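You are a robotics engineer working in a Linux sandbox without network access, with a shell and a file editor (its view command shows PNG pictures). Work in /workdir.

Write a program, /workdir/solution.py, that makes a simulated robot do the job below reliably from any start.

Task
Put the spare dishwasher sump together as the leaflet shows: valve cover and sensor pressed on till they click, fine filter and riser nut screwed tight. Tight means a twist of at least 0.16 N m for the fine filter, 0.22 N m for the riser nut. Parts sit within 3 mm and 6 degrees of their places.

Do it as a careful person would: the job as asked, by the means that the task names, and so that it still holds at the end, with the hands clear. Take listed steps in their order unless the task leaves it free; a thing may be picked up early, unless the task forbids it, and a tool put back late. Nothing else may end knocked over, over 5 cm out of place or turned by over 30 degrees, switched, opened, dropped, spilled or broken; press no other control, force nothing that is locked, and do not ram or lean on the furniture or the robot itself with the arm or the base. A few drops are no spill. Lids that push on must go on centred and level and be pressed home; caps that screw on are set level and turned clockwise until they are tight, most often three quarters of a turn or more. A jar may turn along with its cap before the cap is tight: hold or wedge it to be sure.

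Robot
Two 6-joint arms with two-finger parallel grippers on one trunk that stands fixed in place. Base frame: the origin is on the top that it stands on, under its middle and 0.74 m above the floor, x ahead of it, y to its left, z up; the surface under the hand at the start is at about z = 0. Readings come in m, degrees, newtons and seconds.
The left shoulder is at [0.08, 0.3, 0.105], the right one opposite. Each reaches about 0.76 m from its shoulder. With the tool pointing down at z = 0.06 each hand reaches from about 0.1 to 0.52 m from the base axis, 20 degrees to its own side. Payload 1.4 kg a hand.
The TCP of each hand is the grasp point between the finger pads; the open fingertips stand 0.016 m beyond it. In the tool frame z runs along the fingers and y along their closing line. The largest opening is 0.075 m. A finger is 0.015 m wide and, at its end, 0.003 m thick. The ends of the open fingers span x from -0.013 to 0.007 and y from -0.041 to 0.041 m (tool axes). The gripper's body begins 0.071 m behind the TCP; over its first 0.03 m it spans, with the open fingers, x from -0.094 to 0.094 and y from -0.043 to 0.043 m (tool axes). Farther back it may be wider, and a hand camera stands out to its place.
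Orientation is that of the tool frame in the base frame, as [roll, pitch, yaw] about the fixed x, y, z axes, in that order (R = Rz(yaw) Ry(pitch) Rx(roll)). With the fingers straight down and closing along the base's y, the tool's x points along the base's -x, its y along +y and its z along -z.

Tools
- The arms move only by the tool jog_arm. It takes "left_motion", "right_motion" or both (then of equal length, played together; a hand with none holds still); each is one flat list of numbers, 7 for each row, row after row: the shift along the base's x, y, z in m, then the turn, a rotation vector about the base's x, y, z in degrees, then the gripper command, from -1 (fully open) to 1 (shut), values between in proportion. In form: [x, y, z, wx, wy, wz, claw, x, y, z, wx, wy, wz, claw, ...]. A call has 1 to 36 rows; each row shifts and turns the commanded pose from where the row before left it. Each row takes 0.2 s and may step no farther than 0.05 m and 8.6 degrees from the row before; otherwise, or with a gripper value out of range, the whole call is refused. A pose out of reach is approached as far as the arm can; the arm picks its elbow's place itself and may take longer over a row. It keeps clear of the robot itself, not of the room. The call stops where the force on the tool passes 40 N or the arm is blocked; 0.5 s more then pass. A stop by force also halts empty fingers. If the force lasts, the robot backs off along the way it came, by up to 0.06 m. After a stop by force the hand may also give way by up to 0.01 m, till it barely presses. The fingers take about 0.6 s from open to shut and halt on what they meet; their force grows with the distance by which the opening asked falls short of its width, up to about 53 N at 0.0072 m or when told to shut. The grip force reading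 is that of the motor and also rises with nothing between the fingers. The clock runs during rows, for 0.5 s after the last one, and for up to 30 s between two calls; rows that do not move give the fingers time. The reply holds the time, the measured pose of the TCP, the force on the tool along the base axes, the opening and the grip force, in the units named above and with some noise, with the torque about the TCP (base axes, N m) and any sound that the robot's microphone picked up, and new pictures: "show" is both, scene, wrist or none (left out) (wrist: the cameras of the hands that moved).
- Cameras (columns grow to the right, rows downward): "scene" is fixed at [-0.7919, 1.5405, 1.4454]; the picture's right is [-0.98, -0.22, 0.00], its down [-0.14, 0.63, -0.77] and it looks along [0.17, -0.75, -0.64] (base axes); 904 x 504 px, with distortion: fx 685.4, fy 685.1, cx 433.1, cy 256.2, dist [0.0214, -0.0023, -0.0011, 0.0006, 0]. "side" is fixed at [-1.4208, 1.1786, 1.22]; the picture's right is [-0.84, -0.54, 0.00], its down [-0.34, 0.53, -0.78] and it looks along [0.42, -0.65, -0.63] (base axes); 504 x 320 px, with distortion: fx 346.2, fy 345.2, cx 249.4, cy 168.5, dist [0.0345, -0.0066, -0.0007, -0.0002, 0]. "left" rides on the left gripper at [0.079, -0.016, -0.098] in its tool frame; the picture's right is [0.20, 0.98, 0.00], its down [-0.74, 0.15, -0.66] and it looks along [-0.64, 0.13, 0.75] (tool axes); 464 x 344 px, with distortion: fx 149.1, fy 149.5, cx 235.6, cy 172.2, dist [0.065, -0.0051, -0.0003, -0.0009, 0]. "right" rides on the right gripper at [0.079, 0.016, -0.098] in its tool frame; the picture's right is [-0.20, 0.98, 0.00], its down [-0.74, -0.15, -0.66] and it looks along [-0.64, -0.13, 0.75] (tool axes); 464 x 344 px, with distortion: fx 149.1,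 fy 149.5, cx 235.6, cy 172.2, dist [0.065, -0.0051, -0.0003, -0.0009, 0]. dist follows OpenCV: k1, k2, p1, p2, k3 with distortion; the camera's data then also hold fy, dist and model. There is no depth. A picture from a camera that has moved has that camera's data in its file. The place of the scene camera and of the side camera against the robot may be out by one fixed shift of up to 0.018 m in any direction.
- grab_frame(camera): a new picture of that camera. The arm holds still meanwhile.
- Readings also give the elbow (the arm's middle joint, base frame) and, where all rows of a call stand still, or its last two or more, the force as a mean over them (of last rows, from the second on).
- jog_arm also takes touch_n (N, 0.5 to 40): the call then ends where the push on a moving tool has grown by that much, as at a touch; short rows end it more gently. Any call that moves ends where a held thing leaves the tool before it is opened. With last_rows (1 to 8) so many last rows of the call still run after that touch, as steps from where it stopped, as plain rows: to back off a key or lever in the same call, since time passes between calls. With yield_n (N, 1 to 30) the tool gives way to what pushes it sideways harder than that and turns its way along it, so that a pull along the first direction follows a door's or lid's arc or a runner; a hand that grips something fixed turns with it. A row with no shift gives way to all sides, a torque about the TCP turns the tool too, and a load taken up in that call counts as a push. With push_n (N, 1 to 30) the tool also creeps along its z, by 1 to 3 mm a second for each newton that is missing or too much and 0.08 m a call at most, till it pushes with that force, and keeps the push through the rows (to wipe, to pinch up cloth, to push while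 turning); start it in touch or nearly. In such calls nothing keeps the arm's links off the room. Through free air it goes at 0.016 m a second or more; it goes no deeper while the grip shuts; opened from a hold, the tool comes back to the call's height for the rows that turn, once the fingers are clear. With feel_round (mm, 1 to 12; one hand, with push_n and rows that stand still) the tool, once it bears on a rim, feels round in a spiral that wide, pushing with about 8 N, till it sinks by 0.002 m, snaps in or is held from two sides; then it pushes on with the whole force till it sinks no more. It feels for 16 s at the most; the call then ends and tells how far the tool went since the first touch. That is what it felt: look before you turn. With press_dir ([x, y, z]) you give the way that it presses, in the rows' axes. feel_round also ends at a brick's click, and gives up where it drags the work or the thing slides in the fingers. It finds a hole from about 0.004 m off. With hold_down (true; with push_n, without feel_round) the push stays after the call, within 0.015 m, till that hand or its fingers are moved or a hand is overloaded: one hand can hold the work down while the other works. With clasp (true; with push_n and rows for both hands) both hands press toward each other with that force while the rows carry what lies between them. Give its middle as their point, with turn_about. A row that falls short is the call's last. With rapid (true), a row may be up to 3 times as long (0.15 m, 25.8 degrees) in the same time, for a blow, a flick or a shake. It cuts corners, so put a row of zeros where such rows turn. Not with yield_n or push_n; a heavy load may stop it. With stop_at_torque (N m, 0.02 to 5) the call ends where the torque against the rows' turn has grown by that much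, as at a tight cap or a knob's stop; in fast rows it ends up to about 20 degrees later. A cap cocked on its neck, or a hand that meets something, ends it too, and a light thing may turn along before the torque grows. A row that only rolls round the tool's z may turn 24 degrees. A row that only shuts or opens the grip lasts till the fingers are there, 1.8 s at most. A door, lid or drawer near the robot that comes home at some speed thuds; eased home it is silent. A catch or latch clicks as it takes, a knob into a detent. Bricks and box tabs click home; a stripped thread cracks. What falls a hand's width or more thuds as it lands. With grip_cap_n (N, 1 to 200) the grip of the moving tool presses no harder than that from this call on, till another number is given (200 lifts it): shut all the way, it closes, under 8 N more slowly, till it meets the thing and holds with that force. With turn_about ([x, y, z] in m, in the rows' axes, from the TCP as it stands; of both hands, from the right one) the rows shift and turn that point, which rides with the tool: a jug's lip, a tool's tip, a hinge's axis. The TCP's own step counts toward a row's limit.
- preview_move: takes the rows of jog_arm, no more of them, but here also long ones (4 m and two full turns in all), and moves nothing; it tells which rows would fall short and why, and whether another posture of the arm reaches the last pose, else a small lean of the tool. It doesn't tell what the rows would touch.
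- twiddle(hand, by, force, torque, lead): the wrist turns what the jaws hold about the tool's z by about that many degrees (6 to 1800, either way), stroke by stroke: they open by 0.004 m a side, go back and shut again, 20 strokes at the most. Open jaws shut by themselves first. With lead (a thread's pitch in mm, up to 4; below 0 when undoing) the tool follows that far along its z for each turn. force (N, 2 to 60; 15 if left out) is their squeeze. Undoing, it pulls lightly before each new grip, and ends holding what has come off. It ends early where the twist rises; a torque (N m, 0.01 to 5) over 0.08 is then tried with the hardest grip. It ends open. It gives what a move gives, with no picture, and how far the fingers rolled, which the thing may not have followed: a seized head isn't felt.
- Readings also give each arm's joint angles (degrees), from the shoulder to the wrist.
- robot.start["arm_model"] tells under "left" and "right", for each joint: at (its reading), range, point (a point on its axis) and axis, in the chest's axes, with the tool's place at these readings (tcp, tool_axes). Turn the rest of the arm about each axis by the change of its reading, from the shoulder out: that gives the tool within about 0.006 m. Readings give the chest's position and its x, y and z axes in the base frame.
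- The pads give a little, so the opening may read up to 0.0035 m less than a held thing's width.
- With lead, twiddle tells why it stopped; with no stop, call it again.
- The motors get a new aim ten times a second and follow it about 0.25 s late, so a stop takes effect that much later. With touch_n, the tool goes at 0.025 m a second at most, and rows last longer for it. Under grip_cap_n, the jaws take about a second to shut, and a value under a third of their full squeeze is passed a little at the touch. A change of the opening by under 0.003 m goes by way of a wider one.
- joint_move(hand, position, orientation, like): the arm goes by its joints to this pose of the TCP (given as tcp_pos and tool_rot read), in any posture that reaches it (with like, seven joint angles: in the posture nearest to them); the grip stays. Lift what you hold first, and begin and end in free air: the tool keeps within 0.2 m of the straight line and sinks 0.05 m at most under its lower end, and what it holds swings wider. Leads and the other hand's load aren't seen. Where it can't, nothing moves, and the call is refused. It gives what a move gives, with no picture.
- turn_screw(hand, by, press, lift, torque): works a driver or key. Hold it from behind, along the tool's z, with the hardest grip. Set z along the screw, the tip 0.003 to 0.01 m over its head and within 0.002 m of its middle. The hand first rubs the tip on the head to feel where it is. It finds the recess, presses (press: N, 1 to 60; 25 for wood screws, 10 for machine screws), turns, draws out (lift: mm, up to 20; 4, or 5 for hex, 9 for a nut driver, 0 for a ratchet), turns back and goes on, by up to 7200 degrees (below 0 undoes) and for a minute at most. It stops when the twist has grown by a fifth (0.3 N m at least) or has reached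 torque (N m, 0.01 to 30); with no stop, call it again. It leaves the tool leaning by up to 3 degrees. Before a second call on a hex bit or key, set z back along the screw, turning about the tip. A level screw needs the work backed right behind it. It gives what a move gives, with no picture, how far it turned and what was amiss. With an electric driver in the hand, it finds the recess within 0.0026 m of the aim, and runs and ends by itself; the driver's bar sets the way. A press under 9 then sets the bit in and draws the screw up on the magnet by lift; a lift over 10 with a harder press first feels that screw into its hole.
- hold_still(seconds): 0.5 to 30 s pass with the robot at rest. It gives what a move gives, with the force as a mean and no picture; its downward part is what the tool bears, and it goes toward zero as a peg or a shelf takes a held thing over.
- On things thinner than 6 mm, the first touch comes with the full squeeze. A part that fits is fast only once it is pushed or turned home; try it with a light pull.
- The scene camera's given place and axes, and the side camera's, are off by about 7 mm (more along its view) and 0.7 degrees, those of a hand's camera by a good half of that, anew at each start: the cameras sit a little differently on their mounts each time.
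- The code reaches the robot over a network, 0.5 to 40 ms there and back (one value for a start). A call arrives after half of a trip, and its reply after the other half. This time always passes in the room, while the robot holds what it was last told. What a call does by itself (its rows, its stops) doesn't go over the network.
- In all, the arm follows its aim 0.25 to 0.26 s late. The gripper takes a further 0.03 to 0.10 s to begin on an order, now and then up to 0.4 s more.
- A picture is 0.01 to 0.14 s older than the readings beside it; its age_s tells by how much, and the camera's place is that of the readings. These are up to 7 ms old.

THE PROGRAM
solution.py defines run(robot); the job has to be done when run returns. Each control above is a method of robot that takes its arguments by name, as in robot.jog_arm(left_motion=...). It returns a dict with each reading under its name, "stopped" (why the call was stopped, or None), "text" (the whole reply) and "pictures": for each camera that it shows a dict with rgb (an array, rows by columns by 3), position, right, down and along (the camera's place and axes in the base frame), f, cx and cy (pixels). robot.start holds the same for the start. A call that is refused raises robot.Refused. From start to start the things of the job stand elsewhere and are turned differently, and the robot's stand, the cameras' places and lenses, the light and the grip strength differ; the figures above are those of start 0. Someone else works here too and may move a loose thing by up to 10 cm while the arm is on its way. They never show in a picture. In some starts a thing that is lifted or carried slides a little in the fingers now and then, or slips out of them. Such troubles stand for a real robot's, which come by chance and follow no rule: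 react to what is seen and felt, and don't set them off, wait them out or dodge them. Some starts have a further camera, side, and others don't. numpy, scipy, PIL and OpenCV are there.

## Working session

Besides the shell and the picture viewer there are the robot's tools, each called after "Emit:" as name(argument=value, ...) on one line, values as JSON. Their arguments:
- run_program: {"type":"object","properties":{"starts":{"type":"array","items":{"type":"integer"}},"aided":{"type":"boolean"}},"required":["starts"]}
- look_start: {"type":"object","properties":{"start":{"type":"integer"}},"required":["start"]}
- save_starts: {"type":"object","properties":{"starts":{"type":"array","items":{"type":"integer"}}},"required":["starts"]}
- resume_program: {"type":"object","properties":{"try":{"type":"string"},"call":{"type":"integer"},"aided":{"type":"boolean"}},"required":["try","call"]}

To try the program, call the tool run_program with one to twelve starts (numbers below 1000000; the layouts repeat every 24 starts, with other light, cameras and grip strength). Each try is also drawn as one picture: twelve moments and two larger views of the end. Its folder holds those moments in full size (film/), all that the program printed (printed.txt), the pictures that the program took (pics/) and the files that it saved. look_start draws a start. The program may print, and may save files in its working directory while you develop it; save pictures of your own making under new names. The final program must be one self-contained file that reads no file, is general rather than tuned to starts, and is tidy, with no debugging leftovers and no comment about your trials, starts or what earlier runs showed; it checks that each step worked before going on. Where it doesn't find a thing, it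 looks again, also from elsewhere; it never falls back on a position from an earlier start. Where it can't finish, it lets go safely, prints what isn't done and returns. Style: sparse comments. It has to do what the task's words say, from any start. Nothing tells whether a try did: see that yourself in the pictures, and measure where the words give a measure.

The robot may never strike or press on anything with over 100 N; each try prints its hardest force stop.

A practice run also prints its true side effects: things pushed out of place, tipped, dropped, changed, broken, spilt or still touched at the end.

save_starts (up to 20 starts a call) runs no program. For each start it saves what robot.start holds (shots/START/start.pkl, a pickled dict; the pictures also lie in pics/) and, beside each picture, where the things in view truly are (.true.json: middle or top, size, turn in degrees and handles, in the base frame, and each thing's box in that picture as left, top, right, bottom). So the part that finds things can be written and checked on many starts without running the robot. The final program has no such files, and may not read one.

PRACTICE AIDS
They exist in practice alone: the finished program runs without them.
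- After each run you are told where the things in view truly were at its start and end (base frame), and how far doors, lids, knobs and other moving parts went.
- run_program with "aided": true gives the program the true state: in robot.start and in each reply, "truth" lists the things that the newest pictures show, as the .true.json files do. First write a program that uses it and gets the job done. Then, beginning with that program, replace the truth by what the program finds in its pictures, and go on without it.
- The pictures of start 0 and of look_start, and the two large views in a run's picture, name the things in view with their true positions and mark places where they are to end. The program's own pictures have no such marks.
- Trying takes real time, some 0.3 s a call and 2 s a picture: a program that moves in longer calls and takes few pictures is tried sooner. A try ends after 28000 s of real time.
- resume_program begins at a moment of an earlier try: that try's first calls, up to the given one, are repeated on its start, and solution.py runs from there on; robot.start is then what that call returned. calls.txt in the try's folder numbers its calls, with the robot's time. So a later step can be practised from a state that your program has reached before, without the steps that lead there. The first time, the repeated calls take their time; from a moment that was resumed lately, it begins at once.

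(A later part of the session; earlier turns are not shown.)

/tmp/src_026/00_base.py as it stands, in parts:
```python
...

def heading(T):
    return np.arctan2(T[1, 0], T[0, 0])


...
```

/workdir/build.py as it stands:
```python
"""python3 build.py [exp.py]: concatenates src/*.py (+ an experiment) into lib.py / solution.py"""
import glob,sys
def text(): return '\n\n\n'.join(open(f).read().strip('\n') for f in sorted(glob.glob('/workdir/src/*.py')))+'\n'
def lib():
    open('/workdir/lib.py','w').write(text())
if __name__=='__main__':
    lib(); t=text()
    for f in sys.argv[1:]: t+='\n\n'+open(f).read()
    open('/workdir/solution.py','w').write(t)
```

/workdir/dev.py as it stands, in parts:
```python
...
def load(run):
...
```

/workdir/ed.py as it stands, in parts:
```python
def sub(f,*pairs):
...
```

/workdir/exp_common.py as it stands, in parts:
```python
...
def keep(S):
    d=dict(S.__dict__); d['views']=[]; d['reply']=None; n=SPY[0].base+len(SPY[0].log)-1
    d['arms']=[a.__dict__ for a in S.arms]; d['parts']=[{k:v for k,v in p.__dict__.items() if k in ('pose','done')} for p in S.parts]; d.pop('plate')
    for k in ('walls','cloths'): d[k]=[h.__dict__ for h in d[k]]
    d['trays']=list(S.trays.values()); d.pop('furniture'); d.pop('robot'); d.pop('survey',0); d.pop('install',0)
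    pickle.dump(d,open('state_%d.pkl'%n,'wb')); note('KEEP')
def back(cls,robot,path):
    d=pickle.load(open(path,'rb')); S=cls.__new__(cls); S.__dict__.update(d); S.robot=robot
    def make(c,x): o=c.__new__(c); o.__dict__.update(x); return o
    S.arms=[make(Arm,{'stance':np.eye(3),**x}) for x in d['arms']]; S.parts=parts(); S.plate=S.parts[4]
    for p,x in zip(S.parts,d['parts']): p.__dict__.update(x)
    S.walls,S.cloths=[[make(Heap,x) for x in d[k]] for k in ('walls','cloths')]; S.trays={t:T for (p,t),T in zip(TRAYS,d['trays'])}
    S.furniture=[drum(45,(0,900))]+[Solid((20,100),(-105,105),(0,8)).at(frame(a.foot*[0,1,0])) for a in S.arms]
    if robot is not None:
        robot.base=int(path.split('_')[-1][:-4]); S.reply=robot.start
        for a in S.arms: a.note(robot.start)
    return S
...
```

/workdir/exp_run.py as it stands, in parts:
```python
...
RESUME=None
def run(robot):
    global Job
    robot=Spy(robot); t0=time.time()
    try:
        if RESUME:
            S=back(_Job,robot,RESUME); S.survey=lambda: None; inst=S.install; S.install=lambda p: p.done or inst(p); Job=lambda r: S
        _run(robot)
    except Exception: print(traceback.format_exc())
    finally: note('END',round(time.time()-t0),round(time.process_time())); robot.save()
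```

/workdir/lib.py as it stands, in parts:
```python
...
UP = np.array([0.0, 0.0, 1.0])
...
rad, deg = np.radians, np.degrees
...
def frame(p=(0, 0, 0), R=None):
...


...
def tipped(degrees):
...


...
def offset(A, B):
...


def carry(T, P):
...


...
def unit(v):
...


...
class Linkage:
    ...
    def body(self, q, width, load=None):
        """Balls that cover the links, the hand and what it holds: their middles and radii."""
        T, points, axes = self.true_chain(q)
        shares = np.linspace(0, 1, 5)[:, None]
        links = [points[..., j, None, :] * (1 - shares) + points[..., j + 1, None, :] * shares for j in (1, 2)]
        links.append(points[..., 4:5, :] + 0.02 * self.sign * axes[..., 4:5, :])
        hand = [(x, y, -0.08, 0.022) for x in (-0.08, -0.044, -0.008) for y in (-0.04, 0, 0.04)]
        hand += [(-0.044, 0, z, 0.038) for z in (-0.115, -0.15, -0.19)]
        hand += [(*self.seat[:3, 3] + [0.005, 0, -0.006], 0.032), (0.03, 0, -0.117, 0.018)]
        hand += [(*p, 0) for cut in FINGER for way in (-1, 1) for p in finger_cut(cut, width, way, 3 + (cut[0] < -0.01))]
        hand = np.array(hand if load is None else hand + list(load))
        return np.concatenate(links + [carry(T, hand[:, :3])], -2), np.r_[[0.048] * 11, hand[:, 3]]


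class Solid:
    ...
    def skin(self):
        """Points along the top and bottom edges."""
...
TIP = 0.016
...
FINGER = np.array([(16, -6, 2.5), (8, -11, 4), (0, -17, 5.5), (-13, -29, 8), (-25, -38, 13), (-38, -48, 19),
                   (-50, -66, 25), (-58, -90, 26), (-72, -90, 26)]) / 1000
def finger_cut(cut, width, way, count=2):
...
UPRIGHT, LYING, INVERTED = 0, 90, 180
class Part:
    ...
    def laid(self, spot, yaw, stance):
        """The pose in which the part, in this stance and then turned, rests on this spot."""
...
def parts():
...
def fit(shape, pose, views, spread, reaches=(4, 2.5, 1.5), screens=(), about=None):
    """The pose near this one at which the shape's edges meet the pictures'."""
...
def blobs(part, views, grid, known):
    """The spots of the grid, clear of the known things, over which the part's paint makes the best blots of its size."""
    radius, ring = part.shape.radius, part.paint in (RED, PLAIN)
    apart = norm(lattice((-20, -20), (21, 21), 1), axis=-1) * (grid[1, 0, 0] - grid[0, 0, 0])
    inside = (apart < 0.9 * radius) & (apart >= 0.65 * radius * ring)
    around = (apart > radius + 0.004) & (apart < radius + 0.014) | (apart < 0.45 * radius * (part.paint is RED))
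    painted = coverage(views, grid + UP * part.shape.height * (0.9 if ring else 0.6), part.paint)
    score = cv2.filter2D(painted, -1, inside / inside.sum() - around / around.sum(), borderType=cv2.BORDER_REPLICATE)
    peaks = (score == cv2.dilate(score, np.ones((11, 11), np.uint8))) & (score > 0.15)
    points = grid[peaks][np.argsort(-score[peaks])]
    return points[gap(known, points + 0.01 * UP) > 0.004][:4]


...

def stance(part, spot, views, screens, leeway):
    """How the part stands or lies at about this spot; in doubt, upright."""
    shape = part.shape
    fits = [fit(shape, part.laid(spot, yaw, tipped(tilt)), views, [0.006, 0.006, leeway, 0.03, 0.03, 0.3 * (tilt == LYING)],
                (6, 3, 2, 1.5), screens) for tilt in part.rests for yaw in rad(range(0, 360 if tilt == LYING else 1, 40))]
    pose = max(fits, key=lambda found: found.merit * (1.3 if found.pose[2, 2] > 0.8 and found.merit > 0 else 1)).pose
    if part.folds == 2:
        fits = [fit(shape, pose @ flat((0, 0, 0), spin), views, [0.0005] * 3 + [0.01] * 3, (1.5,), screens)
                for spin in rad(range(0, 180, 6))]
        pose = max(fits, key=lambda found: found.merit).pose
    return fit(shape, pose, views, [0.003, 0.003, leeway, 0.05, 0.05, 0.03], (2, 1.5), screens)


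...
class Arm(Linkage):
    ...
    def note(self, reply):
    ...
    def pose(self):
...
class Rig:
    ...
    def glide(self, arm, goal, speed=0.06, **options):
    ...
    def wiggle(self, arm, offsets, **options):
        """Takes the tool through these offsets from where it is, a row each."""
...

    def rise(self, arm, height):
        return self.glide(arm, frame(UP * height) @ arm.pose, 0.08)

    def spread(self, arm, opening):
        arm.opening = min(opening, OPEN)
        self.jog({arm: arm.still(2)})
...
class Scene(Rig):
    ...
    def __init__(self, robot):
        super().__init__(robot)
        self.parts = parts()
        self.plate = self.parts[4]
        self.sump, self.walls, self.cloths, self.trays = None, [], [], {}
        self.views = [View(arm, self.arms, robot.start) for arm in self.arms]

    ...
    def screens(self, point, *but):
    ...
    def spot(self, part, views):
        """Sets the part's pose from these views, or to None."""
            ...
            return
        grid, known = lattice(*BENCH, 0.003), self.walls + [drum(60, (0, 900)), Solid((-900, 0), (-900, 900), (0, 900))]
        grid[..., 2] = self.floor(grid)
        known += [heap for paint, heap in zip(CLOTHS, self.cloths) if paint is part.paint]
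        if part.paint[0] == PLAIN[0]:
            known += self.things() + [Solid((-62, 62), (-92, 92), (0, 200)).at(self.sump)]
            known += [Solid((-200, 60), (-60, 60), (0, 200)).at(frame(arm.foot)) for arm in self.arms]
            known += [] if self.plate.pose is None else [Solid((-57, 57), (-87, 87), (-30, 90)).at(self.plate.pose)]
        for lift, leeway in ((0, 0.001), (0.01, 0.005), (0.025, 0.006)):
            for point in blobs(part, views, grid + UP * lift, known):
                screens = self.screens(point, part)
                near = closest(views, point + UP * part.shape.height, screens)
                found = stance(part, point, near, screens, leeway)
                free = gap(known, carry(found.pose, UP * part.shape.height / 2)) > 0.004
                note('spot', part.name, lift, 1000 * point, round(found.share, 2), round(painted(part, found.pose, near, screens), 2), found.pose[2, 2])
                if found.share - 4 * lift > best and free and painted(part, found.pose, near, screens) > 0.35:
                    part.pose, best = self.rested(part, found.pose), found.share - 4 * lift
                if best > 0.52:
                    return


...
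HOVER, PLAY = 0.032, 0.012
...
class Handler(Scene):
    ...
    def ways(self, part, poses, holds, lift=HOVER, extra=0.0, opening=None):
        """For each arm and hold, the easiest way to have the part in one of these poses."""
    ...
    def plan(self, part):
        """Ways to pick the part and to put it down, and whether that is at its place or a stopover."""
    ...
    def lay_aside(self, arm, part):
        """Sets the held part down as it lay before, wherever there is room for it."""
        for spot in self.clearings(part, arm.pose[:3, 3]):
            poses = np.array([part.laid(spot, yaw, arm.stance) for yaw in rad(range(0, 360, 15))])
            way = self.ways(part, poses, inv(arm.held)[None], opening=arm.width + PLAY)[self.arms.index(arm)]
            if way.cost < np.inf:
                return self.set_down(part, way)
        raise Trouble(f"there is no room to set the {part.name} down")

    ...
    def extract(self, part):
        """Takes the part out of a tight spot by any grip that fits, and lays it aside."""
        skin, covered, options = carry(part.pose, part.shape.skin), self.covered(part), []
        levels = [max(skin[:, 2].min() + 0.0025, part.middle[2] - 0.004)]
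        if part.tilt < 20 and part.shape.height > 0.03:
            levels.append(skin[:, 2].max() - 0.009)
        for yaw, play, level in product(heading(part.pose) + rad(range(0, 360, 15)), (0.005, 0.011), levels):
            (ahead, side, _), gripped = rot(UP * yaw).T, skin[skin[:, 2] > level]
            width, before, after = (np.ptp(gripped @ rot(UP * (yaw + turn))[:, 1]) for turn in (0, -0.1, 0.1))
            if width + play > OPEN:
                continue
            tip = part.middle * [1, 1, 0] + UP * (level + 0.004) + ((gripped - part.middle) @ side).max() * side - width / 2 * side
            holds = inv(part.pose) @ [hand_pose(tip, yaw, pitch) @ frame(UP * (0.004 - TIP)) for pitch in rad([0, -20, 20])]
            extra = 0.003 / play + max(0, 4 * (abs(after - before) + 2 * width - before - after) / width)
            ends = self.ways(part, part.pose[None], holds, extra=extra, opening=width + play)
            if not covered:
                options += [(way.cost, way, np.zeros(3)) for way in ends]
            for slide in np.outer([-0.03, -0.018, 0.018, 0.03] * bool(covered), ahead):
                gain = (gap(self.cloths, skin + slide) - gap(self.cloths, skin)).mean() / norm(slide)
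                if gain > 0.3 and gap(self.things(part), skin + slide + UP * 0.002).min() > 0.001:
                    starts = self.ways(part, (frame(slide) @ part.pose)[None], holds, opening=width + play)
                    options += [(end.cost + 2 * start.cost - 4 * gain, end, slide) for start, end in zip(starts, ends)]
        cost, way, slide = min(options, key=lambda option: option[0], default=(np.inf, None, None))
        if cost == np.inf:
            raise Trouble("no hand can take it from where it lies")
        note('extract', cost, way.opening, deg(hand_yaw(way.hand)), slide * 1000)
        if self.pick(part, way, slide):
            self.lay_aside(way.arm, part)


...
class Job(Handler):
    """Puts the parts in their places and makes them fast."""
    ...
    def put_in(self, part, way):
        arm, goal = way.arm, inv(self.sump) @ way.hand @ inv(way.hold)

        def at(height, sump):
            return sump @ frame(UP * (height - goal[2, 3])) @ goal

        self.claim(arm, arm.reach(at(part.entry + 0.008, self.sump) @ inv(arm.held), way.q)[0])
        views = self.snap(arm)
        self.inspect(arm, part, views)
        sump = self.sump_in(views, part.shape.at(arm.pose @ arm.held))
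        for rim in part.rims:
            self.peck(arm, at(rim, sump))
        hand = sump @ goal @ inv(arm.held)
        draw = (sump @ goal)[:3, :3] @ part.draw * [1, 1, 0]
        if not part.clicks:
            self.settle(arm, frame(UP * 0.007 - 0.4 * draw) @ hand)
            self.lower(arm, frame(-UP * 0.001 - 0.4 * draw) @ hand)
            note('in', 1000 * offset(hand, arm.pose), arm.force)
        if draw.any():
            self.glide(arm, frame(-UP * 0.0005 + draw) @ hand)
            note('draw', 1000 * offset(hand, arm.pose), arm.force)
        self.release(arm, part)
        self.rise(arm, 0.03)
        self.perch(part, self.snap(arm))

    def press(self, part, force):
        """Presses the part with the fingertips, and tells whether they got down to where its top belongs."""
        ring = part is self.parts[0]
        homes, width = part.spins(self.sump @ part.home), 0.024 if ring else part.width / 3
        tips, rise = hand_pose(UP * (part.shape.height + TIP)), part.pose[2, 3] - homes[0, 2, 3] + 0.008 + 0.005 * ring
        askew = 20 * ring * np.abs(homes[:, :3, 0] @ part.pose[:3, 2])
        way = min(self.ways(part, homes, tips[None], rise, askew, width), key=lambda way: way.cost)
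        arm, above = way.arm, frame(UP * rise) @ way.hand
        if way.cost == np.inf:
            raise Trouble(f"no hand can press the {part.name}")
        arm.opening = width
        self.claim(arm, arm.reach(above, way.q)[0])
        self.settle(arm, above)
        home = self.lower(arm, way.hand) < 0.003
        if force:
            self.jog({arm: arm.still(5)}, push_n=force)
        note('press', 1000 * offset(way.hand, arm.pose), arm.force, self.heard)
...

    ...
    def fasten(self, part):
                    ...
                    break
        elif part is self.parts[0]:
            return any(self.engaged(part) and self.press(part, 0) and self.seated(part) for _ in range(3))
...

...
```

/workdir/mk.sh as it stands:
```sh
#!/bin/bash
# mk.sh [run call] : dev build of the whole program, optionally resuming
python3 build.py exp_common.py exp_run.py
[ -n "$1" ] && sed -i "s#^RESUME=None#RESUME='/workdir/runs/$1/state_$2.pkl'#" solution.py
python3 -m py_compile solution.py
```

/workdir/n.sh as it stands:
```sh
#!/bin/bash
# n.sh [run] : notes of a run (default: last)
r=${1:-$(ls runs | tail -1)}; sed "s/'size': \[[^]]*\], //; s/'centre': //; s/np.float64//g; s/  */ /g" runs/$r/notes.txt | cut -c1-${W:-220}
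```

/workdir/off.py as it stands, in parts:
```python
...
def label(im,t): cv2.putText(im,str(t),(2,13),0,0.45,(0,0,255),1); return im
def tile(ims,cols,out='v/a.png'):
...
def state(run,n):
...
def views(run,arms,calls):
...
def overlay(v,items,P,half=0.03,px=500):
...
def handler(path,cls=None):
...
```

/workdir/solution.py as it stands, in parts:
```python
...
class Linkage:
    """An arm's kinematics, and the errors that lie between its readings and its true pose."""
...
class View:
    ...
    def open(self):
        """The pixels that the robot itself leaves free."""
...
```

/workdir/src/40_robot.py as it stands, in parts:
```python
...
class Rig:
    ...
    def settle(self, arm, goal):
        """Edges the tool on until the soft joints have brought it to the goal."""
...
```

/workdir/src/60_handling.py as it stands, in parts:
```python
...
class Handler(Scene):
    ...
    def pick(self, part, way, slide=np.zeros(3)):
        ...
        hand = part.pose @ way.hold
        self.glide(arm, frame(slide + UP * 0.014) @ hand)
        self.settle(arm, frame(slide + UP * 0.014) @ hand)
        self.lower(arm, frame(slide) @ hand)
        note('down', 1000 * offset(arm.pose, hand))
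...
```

```bash
cd /workdir && python3 - <<'E'
from ed import sub
sub('40_robot.py','''    def rise(self, arm, height):
        return self.glide(arm, frame(UP * height) @ arm.pose, 0.08)
''','''    def rise(self, arm, height):
        """Lifts the tool without sweeping the fingers sideways."""
        across = arm.pose[:3, 1]
        return self.glide(arm, frame(height * unit(UP - across[2] * across)) @ arm.pose, 0.08)
''')
sub('70_job.py','''            self.glide(arm, frame(-UP * 0.0005 + draw) @ hand)
            note('draw', 1000 * offset(hand, arm.pose), arm.force)
''','''            drawn = frame(-UP * 0.0005 + draw) @ hand
            self.glide(arm, drawn)
            note('draw', 1000 * offset(hand, arm.pose), arm.force)
            self.wiggle(arm, [offset(drawn, arm.pose) * [0.7, 0.7, 0, 0, 0, 0]])
''')
sub('10_linkage.py','''        hand = np.array(hand if load is None''','''        hand += [(*p, 0.002) for cut in (FINGER[2:-1] + FINGER[3:]) / 2 for way in (-1, 1) for p in finger_cut(cut, width, way, 1)]
        hand = np.array(hand if load is None''')
sub('36_find.py','''def stance(part, spot, views, screens, leeway):
    """How the part stands or lies at about this spot; in doubt, upright."""
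    shape = part.shape
    fits = [fit(shape, part.laid(spot, yaw, tipped(tilt)), views, [0.006, 0.006, leeway, 0.03, 0.03, 0.3 * (tilt == LYING)],
                (6, 3, 2, 1.5), screens) for tilt in part.rests for yaw in rad(range(0, 360 if tilt == LYING else 1, 40))]
''','''def stance(part, spot, views, screens, leeway, tilts):
    """How the part stands, lies or leans at about this spot; in doubt, upright."""
    shape, fits = part.shape, []
    for tilt in tilts:
        spread = [0.006, 0.006, leeway, *[0.25 if tilt % 90 else 0.03] * 2, 0.3 * (tilt == LYING)]
        fits += [fit(shape, part.laid(spot, yaw, tipped(tilt)), views, spread, (6, 3, 2, 1.5), screens)
                 for yaw in rad(range(0, 360 if tilt % 180 else 1, 40))]
''')
sub('50_scene.py','''        for lift, leeway in ((0, 0.001), (0.01, 0.005), (0.025, 0.006)):
            for point in blobs(part, views, grid + UP * lift, known):
''','''        leaning = (25, 55) + (125, 155) * (INVERTED in part.rests)
        for lift, leeway, tilts, doubt in ((0, 0.001, part.rests, 0), (0.01, 0.005, part.rests, 0.04),
                                           (0.006, 0.006, leaning, 0.08), (0.025, 0.006, part.rests, 0.1)):
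            for point in blobs(part, views, grid + UP * lift, known)[:2 if tilts is leaning else 4]:
''','screens, leeway)\n','screens, leeway, tilts)\n','found.share - 4 * lift > best','found.share - doubt > best','found.share - 4 * lift\n','found.share - doubt\n')
sub('36_find.py','> 0.004][:4]','> 0.004]')
sub('60_handling.py','''            poses = np.array([part.laid(spot, yaw, arm.stance) for yaw in rad(range(0, 360, 15))])
            way = self.ways(part, poses, inv(arm.held)[None], opening=arm.width + PLAY)[self.arms.index(arm)]
''','''            yaws, lifts = np.transpose(list(product(rad(range(0, 360, 15)), (0, 0.003, 0.008))))
            poses = np.array([part.laid(spot + UP * lift, yaw, arm.stance) for yaw, lift in zip(yaws, lifts)])
            way = self.ways(part, poses, inv(arm.held)[None], HOVER, 2000 * lifts, arm.width + PLAY)[self.arms.index(arm)]
''','''        if part.tilt < 20 and part.shape.height > 0.03:
            levels.append(skin[:, 2].max() - 0.009)
''','''        if part.tilt < 20 and part.shape.height > 0.03 or part.tilt > 25 and part is self.seal:
            levels.append(skin[:, 2].max() - 0.009)
''','''            tip = part.middle * [1, 1, 0] + UP * (level + 0.004) + ((gripped - part.middle) @ side).max() * side - width / 2 * side
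''','''            tip = (gripped @ ahead).mean() * ahead + ((gripped @ side).max() - width / 2) * side + UP * (level + 0.004)
''')
sub('50_scene.py','self.plate = self.parts[4]','self.seal, self.plate = self.parts[0], self.parts[4]')
sub('70_job.py','ring = part is self.parts[0]','ring = part is self.seal','elif part is self.parts[0]:','elif part is self.seal:')
sub('/workdir/exp_common.py',"d.pop('plate')","d.pop('plate'); d.pop('seal')","S.plate=S.parts[4]","S.plate=S.parts[4]; S.seal=S.parts[0]")
E
cat > t38.py <<'E'
from off import *
import lib; np.set_printoptions(precision=1); lib.note=print
run='027_start50'; S=handler(f'runs/{run}/state_69.pkl',Job); V=views(run,S.arms,range(75,83)); p=S.seal
t0=time.time(); S.spot(p,V); print(1000*p.middle,p.tilt,time.time()-t0)
tile([overlay(v,[(p.shape,p.pose,S.screens(p.middle,p))],p.middle,0.04,300) for v in V],3)
print(S.plan(p))
class Done(Exception): pass
def pick(s,part,way,slide=np.zeros(3)): print(way.cost,way.arm.side,1000*carry(way.hand,UP*TIP),way.opening)
Job.pick=pick; S.extract(p)
E
python3 t38.py
```

```text
spot riser seal 0 [317.   84.   39.8] 0.15 0.7 0.9999717011867248
spot riser seal 0 [332.  60.   0.] 0.0 0.0 1.0
spot riser seal 0 [347.  84.   0.] 0.0 0.0 1.0
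spot riser seal 0 [383.  96.   0.] 0.0 0.0 1.0
spot riser seal 0.01 [314.   84.   49.8] 0.41 0.92 0.9954494585443942
spot riser seal 0.01 [374.  93.  10.] 0.0 0.0 1.0
spot riser seal 0.01 [320.  108.   49.8] 0.09 0.22 0.9999963656044671
spot riser seal 0.006 [314.   81.   45.8] 0.67 0.95 0.8095375179134878
[311.7  83.3  62.6] 35.94922975069368 1.4614031314849854
(Way(cost=np.float64(0.7200501570883575), arm=<lib.Arm object at 0x7f9ac2398590>, hold=array([[-1.,  0.,  0.,  0.],
       [ 0.,  1.,  0.,  0.],
       [ 0.,  0., -1.,  0.],
       [ 0.,  0.,  0.,  1.]]), hand=array([[-0.2,  0.8,  0.6,  0.3],
       [ 1. ,  0.3,  0. ,  0.1],
       [-0.2,  0.6, -0.8,  0.1],
       [ 0. ,  0. ,  0. ,  1. ]]), q=array([ 1. ,  0.1,  2. ,  0.6,  2.1, -0.4]), opening=np.float64(0.018000000000000002)), Way(cost=np.float64(0.4605337317933351), arm=<lib.Arm object at 0x7f9ac2398590>, hold=array([[-1.,  0.,  0.,  0.],
       [ 0.,  1.,  0.,  0.],
       [ 0.,  0., -1.,  0.],
       [ 0.,  0.,  0.,  1.]]), hand=array([[ 0.6,  0.8,  0.3,  0.3],
       [ 0.8, -0.5, -0.2,  0.1],
       [ 0. ,  0.3, -0.9,  0.1],
       [ 0. ,  0. ,  0. ,  1. ]]), q=array([ 1. , -0.2,  2.1,  0.8,  1.7, -1.3]), opening=np.float64(0.018000000000000002)), True)
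extract 0.5108808166646537 0.026311457769759006 -78.55561078546769 [0. 0. 0.]
0.5108808166646537 left [319.1  83.4  65.8] 0.026311457769759006
```

View /workdir/v/a.png

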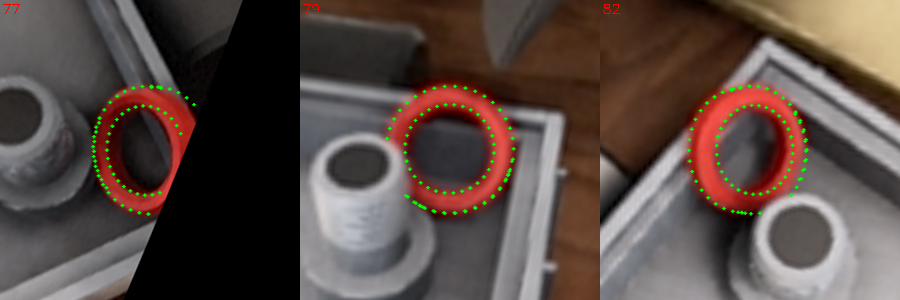

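```bash
cd /workdir && python3 - <<'E'
from ed import sub
sub('00_base.py','''def heading(T):''','''def backed(hand, distance):
    """The hand's pose moved upward, within the plane of its fingers."""
    across = hand[:3, 1]
    return frame(distance * unit(UP - across[2] * across)) @ hand


def heading(T):''')
sub('40_robot.py','''        """Lifts the tool without sweeping the fingers sideways."""
        across = arm.pose[:3, 1]
        return self.glide(arm, frame(height * unit(UP - across[2] * across)) @ arm.pose, 0.08)
''','''        return self.glide(arm, backed(arm.pose, height), 0.08)
''')
sub('60_handling.py','''        self.glide(arm, frame(slide + UP * 0.014) @ hand)
        self.settle(arm, frame(slide + UP * 0.014) @ hand)
''','''        self.glide(arm, frame(slide) @ backed(hand, 0.014))
        self.settle(arm, frame(slide) @ backed(hand, 0.014))
''')
sub('/workdir/exp_run.py','''        if RESUME:
            S=back(_Job,robot,RESUME);''','''        if robot.start['t']>1:
            def miss(f):
                q=[a['q'] for a in pickle.load(open(f,'rb'))['arms']]; return sum(abs(rad(np.array(robot.start[s+'_joint angles'])[Linkage.JOINTS])-x).sum() for s,x in zip(('left','right'),q))
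            S=back(_Job,robot,min(RESUME,key=miss));''')
open('/workdir/mk.sh','w').write('''#!/bin/bash
# mk.sh [run@call ...] : dev build of the whole program, able to resume from these states
python3 build.py exp_common.py exp_run.py
L=""; for x in "$@"; do f=/workdir/runs/${x%@*}/state_${x#*@}.pkl; [ -f $f ] || echo MISSING $f; L="$L'$f',"; done
sed -i "s#^RESUME=None#RESUME=[$L]#" solution.py
python3 -m py_compile solution.py
''')
E
./mk.sh 027_start50@69 027_start52@93
```

```text
(no output)
```

Emit:
run_program(starts=[74,52,54,58,68,65], aided=true)

```text
start 74: the program ran to its end; ended at 636 s after 306 calls; force stops 0; side effects: none; picture: runs/028_start74/film.png
truly, at the start (base frame, m): spare sump unit middle [0.295, 0.152, 0.041], turned -95.0 degrees; valve ball middle [0.442, -0.138, 0.008], turned 137.0 degrees; riser seal middle [0.195, 0.398, 0.016], turned -90.0 degrees; sieve plate middle [0.32, 0.49, 0.025], turned -146.0 degrees; coarse strainer middle [0.351, -0.259, 0.025], turned -27.0 degrees; valve cover middle [0.151, -0.032, 0.008], turned -59.0 degrees; fine filter middle [0.363, -0.027, 0.038], turned -90.0 degrees; riser nut middle [0.101, -0.131, 0.009], turned -39.0 degrees; red tea towel middle [0.348, -0.327, 0.024], its own corners [[0.224, -0.326, 0.001], [0.316, -0.374, 0.001], [0.489, -0.275, 0.001], [0.394, -0.366, 0.005]], 18% lying open; blue parts tray middle [0.273, 0.398, 0.008], turned -90.0 degrees; beige parts tray middle [0.301, -0.079, 0.007], turned -90.0 degrees; sump leaflet middle [0.586, 0.156, 0.133], turned -90.0 degrees; green glass cloth middle [0.303, 0.647, 0.022], its own corners [[0.358, 0.699, 0.007], [0.318, 0.6, 0.001], [0.367, 0.617, 0.032], [0.238, 0.773, 0.001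]], 25% lying open; drain pump motor middle [0.361, 0.156, -0.271], turned -90.0 degrees; spares tray middle [0.361, 0.316, -0.306], turned -90.0 degrees; beige narrow tray middle [0.311, -0.184, -0.305], turned -90.0 degrees
truly, at the end (base frame, m): spare sump unit middle [0.295, 0.152, 0.041], turned -95.0 degrees; riser seal middle [0.294, 0.103, 0.057], turned 168.0 degrees; sieve plate middle [0.278, 0.152, 0.072], turned -94.0 degrees; coarse strainer middle [0.351, -0.259, 0.025], turned -27.0 degrees; valve cover middle [0.249, 0.143, 0.051], turned 33.0 degrees; fine filter middle [0.363, -0.027, 0.038], turned -90.0 degrees; riser nut middle [0.101, -0.131, 0.009], turned -39.0 degrees; blue parts tray middle [0.273, 0.398, 0.008], turned -90.0 degrees; red tea towel middle [0.348, -0.327, 0.024], its own corners [[0.224, -0.326, 0.001], [0.316, -0.374, 0.001], [0.489, -0.275, 0.001], [0.394, -0.366, 0.005]], 18% lying open; green glass cloth middle [0.303, 0.647, 0.022], its own corners [[0.358, 0.699, 0.007], [0.318, 0.6, 0.001], [0.367, 0.617, 0.032], [0.238, 0.773, 0.001]], 25% lying open; beige parts tray middle [0.301, -0.079, 0.007], turned -90.0 degrees; sump leaflet middle [0.586, 0.156, 0.133], turned -90.0 degrees
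riser nut: the fingers came down on something
riser nut: the fingers came down on something
riser nut: the right arm met something on its way
riser nut: the fingers missed it
riser nut: the fingers came down on something
riser nut: the right arm met something on its way
Stopped: the riser nut could not be fitted
Not done: riser nut, fine filter, coarse strainer

start 52: the program ran to its end; ended at 1395 s after 640 calls; force stops 0; side effects: none; picture: runs/028_start52/film.png
truly, at the start (base frame, m): spare sump unit middle [0.287, 0.192, 0.041], turned -87.0 degrees; riser seal middle [0.194, 0.434, 0.016], turned -82.0 degrees; sieve plate middle [0.383, 0.496, 0.024], turned -140.0 degrees; coarse strainer middle [0.397, -0.183, 0.025], turned -150.0 degrees; valve cover middle [0.108, 0.0, 0.008], turned -134.0 degrees; fine filter middle [0.273, -0.096, 0.038], turned -131.0 degrees; riser nut middle [0.404, -0.045, 0.009], turned 154.0 degrees; red tea towel middle [0.315, -0.288, 0.021], its own corners [[0.189, -0.292, 0.001], [0.281, -0.338, 0.001], [0.454, -0.237, 0.001], [0.345, -0.334, 0.023]], 19% lying open; sump leaflet middle [0.55, 0.191, 0.133], turned -90.0 degrees; blue parts tray middle [0.271, 0.446, 0.008], turned -82.0 degrees; beige parts tray middle [0.266, -0.044, 0.007], turned -90.0 degrees; green glass cloth middle [0.268, 0.682, 0.022], its own corners [[0.322, 0.734, 0.007], [0.283, 0.636, 0.001], [0.331, 0.653, 0.032], [0.203, 0.808, 0.001]], 25% lying open; drain pump motor middle [0.325, 0.191, -0.271], turned -90.0 degrees; spares tray middle [0.325, 0.351, -0.306], turned -90.0 degrees; beige narrow tray middle [0.275, -0.149, -0.305], turned -90.0 degrees; spray disc middle [0.205, -0.149, -0.302],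 turned -90.0 degrees
truly, at the end (base frame, m): spare sump unit middle [0.288, 0.191, 0.041], turned -87.0 degrees; sieve plate middle [0.269, 0.191, 0.072], turned -87.0 degrees; coarse strainer middle [0.098, 0.138, 0.023], turned -166.0 degrees; fine filter middle [0.267, 0.232, 0.048], turned -96.0 degrees; red tea towel middle [0.315, -0.288, 0.021], its own corners [[0.189, -0.292, 0.001], [0.281, -0.338, 0.001], [0.454, -0.237, 0.001], [0.345, -0.334, 0.023]], 19% lying open; blue parts tray middle [0.271, 0.446, 0.008], turned -82.0 degrees; green glass cloth middle [0.268, 0.682, 0.022], its own corners [[0.322, 0.734, 0.007], [0.283, 0.636, 0.001], [0.331, 0.653, 0.032], [0.203, 0.808, 0.001]], 25% lying open; beige parts tray middle [0.265, -0.043, 0.007], turned -90.0 degrees; sump leaflet middle [0.55, 0.191, 0.133], turned -90.0 degrees
coarse strainer: the left arm met something on its way
coarse strainer: the coarse strainer is nowhere to be seen
coarse strainer: the coarse strainer is nowhere to be seen
coarse strainer: the fingers came down on something
coarse strainer: the coarse strainer is nowhere to be seen
coarse strainer: the coarse strainer is nowhere to be seen
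Stopped: the coarse strainer could not be fitted
Not done: coarse strainer

start 54: the program ran to its end; ended at 586 s after 333 calls; force stops 0; side effects: none; picture: runs/028_start54/film.png
truly, at the start (base frame, m): spare sump unit middle [0.295, -0.202, 0.041], turned -87.0 degrees; valve ball middle [0.096, -0.554, 0.008], turned 93.0 degrees; riser seal middle [0.223, 0.037, 0.016], turned -90.0 degrees; sieve plate middle [0.169, 0.111, 0.021], turned 63.0 degrees; coarse strainer middle [0.313, -0.582, 0.025], turned 27.0 degrees; valve cover middle [0.389, -0.615, 0.008], turned -107.0 degrees; water sensor middle [0.332, -0.445, 0.014], turned -37.0 degrees; fine filter middle [0.363, -0.381, 0.038], turned -90.0 degrees; riser nut middle [0.142, -0.429, 0.009], turned 138.0 degrees; green glass cloth middle [0.303, 0.293, 0.022], its own corners [[0.358, 0.345, 0.007], [0.318, 0.247, 0.001], [0.367, 0.264, 0.032], [0.238, 0.419, 0.001]], 25% lying open; beige parts tray middle [0.301, -0.433, 0.007], turned -90.0 degrees; blue parts tray middle [0.301, 0.037, 0.008], turned -90.0 degrees; red tea towel middle [0.35, -0.677, 0.021], its own corners [[0.225, -0.681, 0.001], [0.316, -0.727, 0.001], [0.49, -0.626, 0.001], [0.38, -0.723, 0.023]], 19% lying open
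truly, at the end (base frame, m): spare sump unit middle [0.295, -0.202, 0.041], turned -87.0 degrees; riser seal middle [0.299, -0.25, 0.057], turned -131.0 degrees; sieve plate middle [0.3, 0.035, 0.026], turned 1.0 degrees; coarse strainer middle [0.313, -0.582, 0.025], turned 27.0 degrees; valve cover middle [0.25, -0.216, 0.051], turned 87.0 degrees; water sensor middle [0.25, -0.262, 0.051], turned 98.0 degrees; fine filter middle [0.363, -0.381, 0.038], turned -90.0 degrees; riser nut middle [0.142, -0.429, 0.009], turned 138.0 degrees; green glass cloth middle [0.303, 0.293, 0.022], its own corners [[0.358, 0.345, 0.007], [0.318, 0.247, 0.001], [0.367, 0.264, 0.032], [0.238, 0.419, 0.001]], 25% lying open; beige parts tray middle [0.301, -0.433, 0.007], turned -90.0 degrees; blue parts tray middle [0.301, 0.037, 0.008], turned -90.0 degrees; red tea towel middle [0.35, -0.677, 0.021], its own corners [[0.225, -0.681, 0.001], [0.316, -0.727, 0.001], [0.49, -0.626, 0.001], [0.38, -0.723, 0.023]], 19% lying open; sump leaflet middle [0.586, -0.198, 0.133], turned -90.0 degrees
sieve plate: the sump is not where it was
sieve plate: the sump is not where it was
sieve plate: the sump is not where it was
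sieve plate: the sump is not where it was
sieve plate: the sump is not where it was
sieve plate: the sump is not where it was
Stopped: the sieve plate could not be fitted
Not done: sieve plate, riser nut, fine filter, coarse strainer

start 58: the program ran to its end; ended at 721 s after 421 calls; force stops 0; side effects: none; picture: runs/028_start58/film.png
truly, at the start (base frame, m): spare sump unit middle [0.307, 0.01, 0.041], turned -91.0 degrees; valve ball middle [0.132, -0.126, 0.008], turned 75.0 degrees; riser seal middle [0.22, 0.247, 0.016], turned -91.0 degrees; sieve plate middle [0.328, 0.244, 0.026], turned -91.0 degrees; coarse strainer middle [0.348, -0.324, 0.029], turned -19.0 degrees; valve cover middle [0.323, -0.396, 0.008], turned 175.0 degrees; water sensor middle [0.145, -0.066, 0.01], turned 86.0 degrees; fine filter middle [0.374, -0.198, 0.038], turned -97.0 degrees; riser nut middle [0.224, -0.193, 0.013], turned 132.0 degrees; blue parts tray middle [0.298, 0.245, 0.008], turned -91.0 degrees; beige parts tray middle [0.306, -0.243, 0.007], turned -97.0 degrees; red tea towel middle [0.35, -0.465, 0.021], its own corners [[0.224, -0.469, 0.001], [0.315, -0.515, 0.001], [0.489, -0.411, 0.003], [0.381, -0.513, 0.018]], 19% lying open; green glass cloth middle [0.303, 0.505, 0.022], its own corners [[0.358, 0.557, 0.007], [0.318, 0.459, 0.001], [0.367, 0.476, 0.032], [0.238, 0.631, 0.001]], 25% lying open; sump leaflet middle [0.586, 0.014, 0.133], turned -90.0 degrees
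truly, at the end (base frame, m): spare sump unit middle [0.307, 0.01, 0.041], turned -91.0 degrees; sieve plate middle [0.288, 0.011, 0.072], turned -91.0 degrees; coarse strainer middle [0.291, 0.052, 0.077], turned 89.0 degrees; fine filter middle [0.29, 0.052, 0.048], turned -80.0 degrees; riser nut middle [0.308, -0.038, 0.073], turned 70.0 degrees; green glass cloth middle [0.303, 0.505, 0.022], its own corners [[0.358, 0.557, 0.007], [0.318, 0.459, 0.001], [0.367, 0.476, 0.032], [0.238, 0.631, 0.001]], 25% lying open; red tea towel middle [0.352, -0.466, 0.02], its own corners [[0.223, -0.469, 0.001], [0.315, -0.515, 0.001], [0.49, -0.412, 0.001], [0.389, -0.517, 0.01]], 19% lying open; blue parts tray middle [0.298, 0.245, 0.008], turned -92.0 degrees; beige parts tray middle [0.306, -0.243, 0.007], turned -97.0 degrees
The sump is assembled.

start 68: the program ran to its end; ended at 609 s after 324 calls; force stops 0; side effects: none; picture: runs/028_start68/film.png
truly, at the start (base frame, m): spare sump unit middle [0.32, 0.166, 0.041], turned -83.0 degrees; riser seal middle [0.198, 0.388, 0.016], turned -83.0 degrees; sieve plate middle [0.305, 0.401, 0.026], turned -83.0 degrees; coarse strainer middle [0.437, -0.197, 0.025], turned -169.0 degrees; valve cover middle [0.076, 0.062, 0.008], turned -45.0 degrees; water sensor middle [0.292, -0.149, 0.012], turned 0.0 degrees; fine filter middle [0.371, -0.078, 0.038], turned 132.0 degrees; riser nut middle [0.131, -0.061, 0.009], turned 147.0 degrees; red tea towel middle [0.35, -0.323, 0.021], its own corners [[0.225, -0.327, 0.001], [0.316, -0.373, 0.001], [0.49, -0.273, 0.001], [0.38, -0.37, 0.023]], 19% lying open; blue parts tray middle [0.275, 0.397, 0.008], turned -83.0 degrees;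 beige parts tray middle [0.301, -0.079, 0.007], turned -90.0 degrees; sump leaflet middle [0.586, 0.156, 0.133], turned -90.0 degrees; green glass cloth middle [0.303, 0.647, 0.022], its own corners [[0.358, 0.699, 0.007], [0.318, 0.6, 0.001], [0.367, 0.617, 0.032], [0.238, 0.773, 0.001]], 25% lying open; drain pump motor middle [0.361, 0.156, -0.271], turned -90.0 degrees; spares tray middle [0.361, 0.316, -0.306], turned -90.0 degrees; beige narrow tray middle [0.311, -0.184, -0.305], turned -90.0 degrees
truly, at the end (base frame, m): spare sump unit middle [0.32, 0.166, 0.041], turned -83.0 degrees; valve ball middle [0.276, 0.149, 0.048], turned 75.0 degrees; riser seal middle [0.328, 0.119, 0.057], turned 173.0 degrees; sieve plate middle [0.305, 0.401, 0.026], turned -83.0 degrees; coarse strainer middle [0.437, -0.197, 0.025], turned -169.0 degrees; valve cover middle [0.076, 0.062, 0.008], turned -45.0 degrees; water sensor middle [0.136, 0.101, 0.008], turned -151.0 degrees; riser nut middle [0.131, -0.061, 0.009], turned 147.0 degrees; beige parts tray middle [0.301, -0.079, 0.007], turned -90.0 degrees; blue parts tray middle [0.275, 0.398, 0.008], turned -83.0 degrees; spare spray arm middle [0.181, 0.156, -0.286], turned -90.0 degrees; sump leaflet middle [0.586, 0.156, 0.133], turned -90.0 degrees; drain pump motor middle [0.361, 0.156, -0.271], turned -90.0 degrees; red tea towel middle [0.35, -0.323, 0.021], its own corners [[0.225, -0.327, 0.001], [0.316, -0.373, 0.001], [0.49, -0.273, 0.001], [0.38, -0.37, 0.023]], 19% lying open; scrap tray middle [0.361, -0.004, -0.306], turned -90.0 degrees; assembly board middle [0.231, 0.156, -0.387], turned -90.0 degrees
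water sensor: the left arm finds no free way
water sensor: the fingers came down on something
water sensor: the fingers came down on something
water sensor: the fingers came down on something
water sensor: the fingers came down on something
water sensor: the fingers came down on something
Stopped: the water sensor could not be fitted
Not done: water sensor, valve cover, sieve plate, riser nut, fine filter, coarse strainer

start 65: the program ran to its end; ended at 710 s after 388 calls; force stops 0; side effects: none; picture: runs/028_start65/film.png
truly, at the start (base frame, m): spare sump unit middle [0.316, -0.127, 0.041], turned -90.0 degrees; valve ball middle [0.312, -0.5, 0.008], turned -87.0 degrees; riser seal middle [0.211, 0.099, 0.016], turned -84.0 degrees; sieve plate middle [0.388, 0.148, 0.024], turned -127.0 degrees; coarse strainer middle [0.363, -0.537, 0.025], turned 157.0 degrees; valve cover middle [0.276, -0.343, 0.012], turned -144.0 degrees; water sensor middle [0.316, -0.392, 0.014], turned 151.0 degrees; fine filter middle [0.183, -0.537, 0.034], turned -21.0 degrees; riser nut middle [0.143, -0.41, 0.009], turned -64.0 degrees; red tea towel middle [0.346, -0.606, 0.022], its own corners [[0.225, -0.609, 0.001], [0.316, -0.656, 0.001], [0.475, -0.541, 0.001], [0.385, -0.651, 0.018]], 18% lying open; blue parts tray middle [0.289, 0.107, 0.008], turned -84.0 degrees; green glass cloth middle [0.303, 0.364, 0.022], its own corners [[0.358, 0.416, 0.007], [0.318, 0.318, 0.001], [0.367, 0.334, 0.032], [0.238, 0.49, 0.001]], 25% lying open; beige parts tray middle [0.301, -0.374, 0.007], turned -91.0 degrees; sump leaflet middle [0.586, -0.127, 0.133], turned -90.0 degrees; grey narrow tray middle [0.311, 0.213, -0.305], turned -90.0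 degrees
truly, at the end (base frame, m): spare sump unit middle [0.316, -0.127, 0.041], turned -90.0 degrees; sieve plate middle [0.298, -0.128, 0.072], turned -90.0 degrees; coarse strainer middle [0.298, -0.086, 0.077], turned -92.0 degrees; fine filter middle [0.298, -0.085, 0.048], turned -32.0 degrees; riser nut middle [0.318, -0.175, 0.073], turned -164.0 degrees; green glass cloth middle [0.303, 0.364, 0.022], its own corners [[0.358, 0.416, 0.007], [0.318, 0.318, 0.001], [0.367, 0.334, 0.032], [0.238, 0.49, 0.001]], 25% lying open; beige parts tray middle [0.301, -0.374, 0.007], turned -91.0 degrees; red tea towel middle [0.35, -0.607, 0.021], its own corners [[0.222, -0.611, 0.001], [0.316, -0.656, 0.001], [0.478, -0.541, 0.001], [0.39, -0.653, 0.015]], 18% lying open; blue parts tray middle [0.289, 0.107, 0.008], turned -84.0 degrees
The sump is assembled.
```

```bash
cd /workdir; W=170 ./n.sh 028_start74 | grep -v " spot \|KEEP" | sed -n '/place sieve/,$p' | head -40; echo; W=150 ./n.sh 028_start54 | grep -v " spot " | sed -n '/hover sieve/,$p' | head -28
```

```text
199 place sieve plate 0.87 [ 0.6 -0.6 -0.5 -0.7 9.8 1.6] {[0.278, 0.152, 0.072], 'tilt': 0} True
201 hover riser nut 0.76 [ 1. -0.8 -0.1 0.2 -0.3 -0. ]
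207 down [ -0.3 -0.9 -12.7 -1.6 -2.4 3.9]
211 TROUBLE riser nut the fingers came down on something
215 find_sump 0.7 [ 0.7 0.4 0.6 -0.9 -2.2 -1.6]
223 find riser nut (array([ 95.4, -133.4, 9. ]), (0.0033693913833370563))
225 hover riser nut 0.8 [ 0.2 0.1 0.1 0.1 -0.4 -0. ]
228 down [ -0. -0.4 -13.5 3.3 -0.7 1.4]
232 TROUBLE riser nut the fingers came down on something
236 find_sump 0.72 [-0.2 -0. -0. -0.9 -1.2 1.4]
244 find riser nut (array([ 50.2, -437.8, 19.3]), (95.79761074994046))
246 STOP stopped in row 13 (right hand): the arm was blocked (arm near the robot's body); the commanded pose is now the measured one
246 TROUBLE riser nut the right arm met something on its way
251 find_sump 0.68 [ 0.3 0.3 -0.1 0.1 -1.3 0.3]
258 find riser nut (array([ 181.7, -199.7, 18.9]), (87.96197102644689))
260 hover riser nut 0.45 [ 0.4 2. 0. 0. 0. -65.7]
262 down [-0.7 0.9 -0.1 -5.1 1.8 2.7]
265 TROUBLE riser nut the fingers missed it
271 find_sump 0.71 [ 0. -0.3 0.2 -0.8 -0.5 -1.8]
279 find riser nut (array([ 93.7, -132.2, 9. ]), (0.0006063884874114326))
281 hover riser nut 0.77 [ 0.6 -1.4 -0.1 0.1 -0.4 -0. ]
287 down [-1. -1. -9.7 3.3 -1.1 -0.8]
291 TROUBLE riser nut the fingers came down on something
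295 find_sump 0.7 [-0.1 -0.1 0.2 -0.4 -1.2 1.1]
303 find riser nut (array([ 49.9, -438.1, 19. ]), (92.65598371689755))
305 STOP stopped in row 26 (right hand): the arm was blocked (arm near the robot's body); the commanded pose is now the measured one
305 TROUBLE riser nut the right arm met something on its way
306 END 801 92

169 hover sieve plate 0.66 [ 0.6 0.4 0.5 -0. -0.4 -5.1]
173 down [ 0.9 -0.8 -0.9 0.8 0.3 0.2]
178 grip 0.0093 59.9 [ 0.4 -0.2 -1.6 -3.2 4.2 2. ]
180 inhand 0.65 [-0.4 0.3 -1.4 -1.3 14.9 0.1] 0.0093 (array([-6.4, 0.3, -0.9]), 7)
182 inhand 0.71 [ 0.2 -0. 2.1 10.4 -27. 1.7] 0.0093 (array([-5.3, 0.8, -0.4]), 2)
182 sump 0 [0. 0. 0. 0. 0. 0.]
182 TROUBLE sieve plate the sump is not where it was
182 KEEP
187 setdown [-0.7 1.4 1.8 1.1 -1.4 5.5] sieve plate {[0.3, 0.035, 0.036], 'tilt': 8}
196 find sieve plate (array([305.8, 35.1, 26.1]), (0.049713250832997255))
201 find_sump 0.95 [-0.5 0.8 -0.2 1.7 0.8 1.9]
201 KEEP
203 hover sieve plate 0.76 [0.5 0.7 0.1 0.8 0. 0.9]
208 down [-0.3 0.3 -3. -1.9 3.5 0.4]
213 grip 0.0093 59.6 [ 0.5 -0.1 1.3 1.2 -2. 0. ]
215 inhand 0.72 [-1.1 0.4 0.2 6.1 4.4 1.2] 0.0093 (array([-6.1, 1.4, 0.2]), 0)
218 inhand 0.71 [ 0.8 -0.1 -1. -1.8 8.4 -0.9] 0.0093 (array([-4.9, 1. , -0.4]), 2)
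218 sump 0 [0. 0. 0. 0. 0. 0.]
218 TROUBLE sieve plate the sump is not where it was
218 KEEP
223 setdown [-1.5 0.5 6.1 9.9 6.5 6.2] sieve plate {[0.299, 0.034, 0.028], 'tilt': 2}
229 find_sump 0.91 [ 0.3 -0.3 0.6 -1.9 -1.9 -2. ]
229 KEEP
231 hover sieve plate 0.42 [ 0.4 -0.6 -0.8 -0.4 0.4 -10.5]
237 down [ 0. 0.1 -2.8 -3.6 2.4 1.2]
241 grip 0.0093 59.5 [ 0. -0.3 0.1 1.7 -2.6 2.6]
243 inhand 0.77 [-0.4 0.3 2.2 30.7 5.3 -4.1] 0.0093 (array([-5.3, 1.3, -2. ]), 1)
245 inhand 0.69 [-0. -0.1 -0. -3.9 4.2 1.5] 0.0093 (array([-5. , 1.5, -0.5]), 3)
```

```bash
cd /workdir && python3 t36.py 028_start74 200 211 nut | cut -c1-190; python3 - <<'E'
from off import *
ims=[]
for run,st,cs in (('028_start74',199,[201,225]),('028_start54',201,[218])):
    d,arms=state(run,st)
    for v in views(run,arms,cs):
        im=v.colours[...,::-1].copy(); im[v.open==0]*=[1,0.8,0.7]; ims.append(label(np.ascontiguousarray(im[::-1,::-1].clip(0,255).astype(np.uint8)),v.i))
tile(ims,3)
print(arms[0].foot,arms[1].foot,arms[1].points)
E
```

```text
200 l 22 cmd [-155.5 -274.2  -52. ] tip [  92.  -133.8   37.7] y7 p-0 w 0.0494 F [0.2 0.1 0.6] {}   (array([ 101., -131.,    9.]), 0)
201 l 1 cmd [0. 0. 0.] tip [  92.7 -133.3   38. ] y7 p-0 w 0.0494 F [ 1.  -0.4  0.4] {'show': 'wrist'}   (array([ 101., -131.,    9.]), 0)
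202 l 2 cmd [  2.3  -0.5 -21. ] tip [  95.  -133.6   18.7] y7 p0 w 0.0494 F [ 0.2 -4.1  0.6] {}   (array([ 101., -131.,    9.]), 0) (array([ 179., -205., -386.]), 0)
203 l 1 cmd [-0.1  0.2 -1.9] tip [  94.3 -132.7   16.1] y7 p0 w 0.0494 F [-1.   2.4 -0.3] {}   (array([ 101., -131.,    9.]), 0) (array([ 179., -205., -386.]), 0)
204 l 1 cmd [ 0.6 -0.5  1. ] tip [  95.4 -134.2   14.6] y7 p-0 w 0.0494 F [ 0.2 -1.6 -0.5] {}   (array([ 101., -131.,    9.]), 0) (array([ 179., -205., -386.]), 0)
205 l 1 cmd [-0.3  1.   2.3] tip [  95.5 -132.8   15. ] y7 p0 w 0.0494 F [ 0.6 -1.  -0.4] {}   (array([ 101., -131.,    9.]), 0) (array([ 179., -205., -386.]), 0)
206 l 1 cmd [-0.6 -0.5  2. ] tip [  95.2 -132.5   15.6] y7 p0 w 0.0494 F [ 1.3 -1.6  0.1] {}   (array([ 101., -131.,    9.]), 0) (array([ 179., -205., -386.]), 0)
207 l 2 cmd [ -0.4  -1.2 -12.6] tip [  95.2 -132.5   15.6] y7 p0 w 0.0494 F [-0.3 -1.2 -0.2] {'touch_n': 7}   (array([ 101., -131.,    9.]), 0) (array([ 179., -205., -386.]), 0)
208 l 2 cmd [ -0.4  -1.2 -12.6] tip [  95.2 -132.5   15.7] y7 p0 w 0.0494 F [-0.8 -0.7 -0.3] {}   (array([ 101., -131.,    9.]), 0) (array([ 179., -205., -386.]), 0)
209 l 2 cmd [ -0.4  -1.2 -12.7] tip [  95.2 -132.5   15.7] y7 p0 w 0.0494 F [ 0.2 -0.7 -0.5] {}   (array([ 101., -131.,    9.]), 0) (array([ 179., -205., -386.]), 0)
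210 l 2 cmd [ -0.4  -1.2 -12.7] tip [  95.2 -132.5   15.7] y7 p0 w 0.0494 F [-1.2 -1.4 -0.2] {}   (array([ 101., -131.,    9.]), 0) (array([ 179., -205., -386.]), 0)
211 l 2 cmd [ -0.4  -1.2 -12.7] tip [  95.2 -132.5   15.7] y7 p0 w 0.0494 F [-1.1 -0.8 -0.4] {}   (array([ 101., -131.,    9.]), 0) (array([ 179., -205., -386.]), 0)
[0.06 0.3  0.  ] [ 0.06 -0.3   0.  ] [[ 0.06   -0.3     0.0642]
 [ 0.0703 -0.3171  0.1051]
 [ 0.0735 -0.3224  0.3691]
 [ 0.2036 -0.5385  0.366 ]
 [ 0.2244 -0.573   0.2924]
 [ 0.2038 -0.5396  0.2567]]
```

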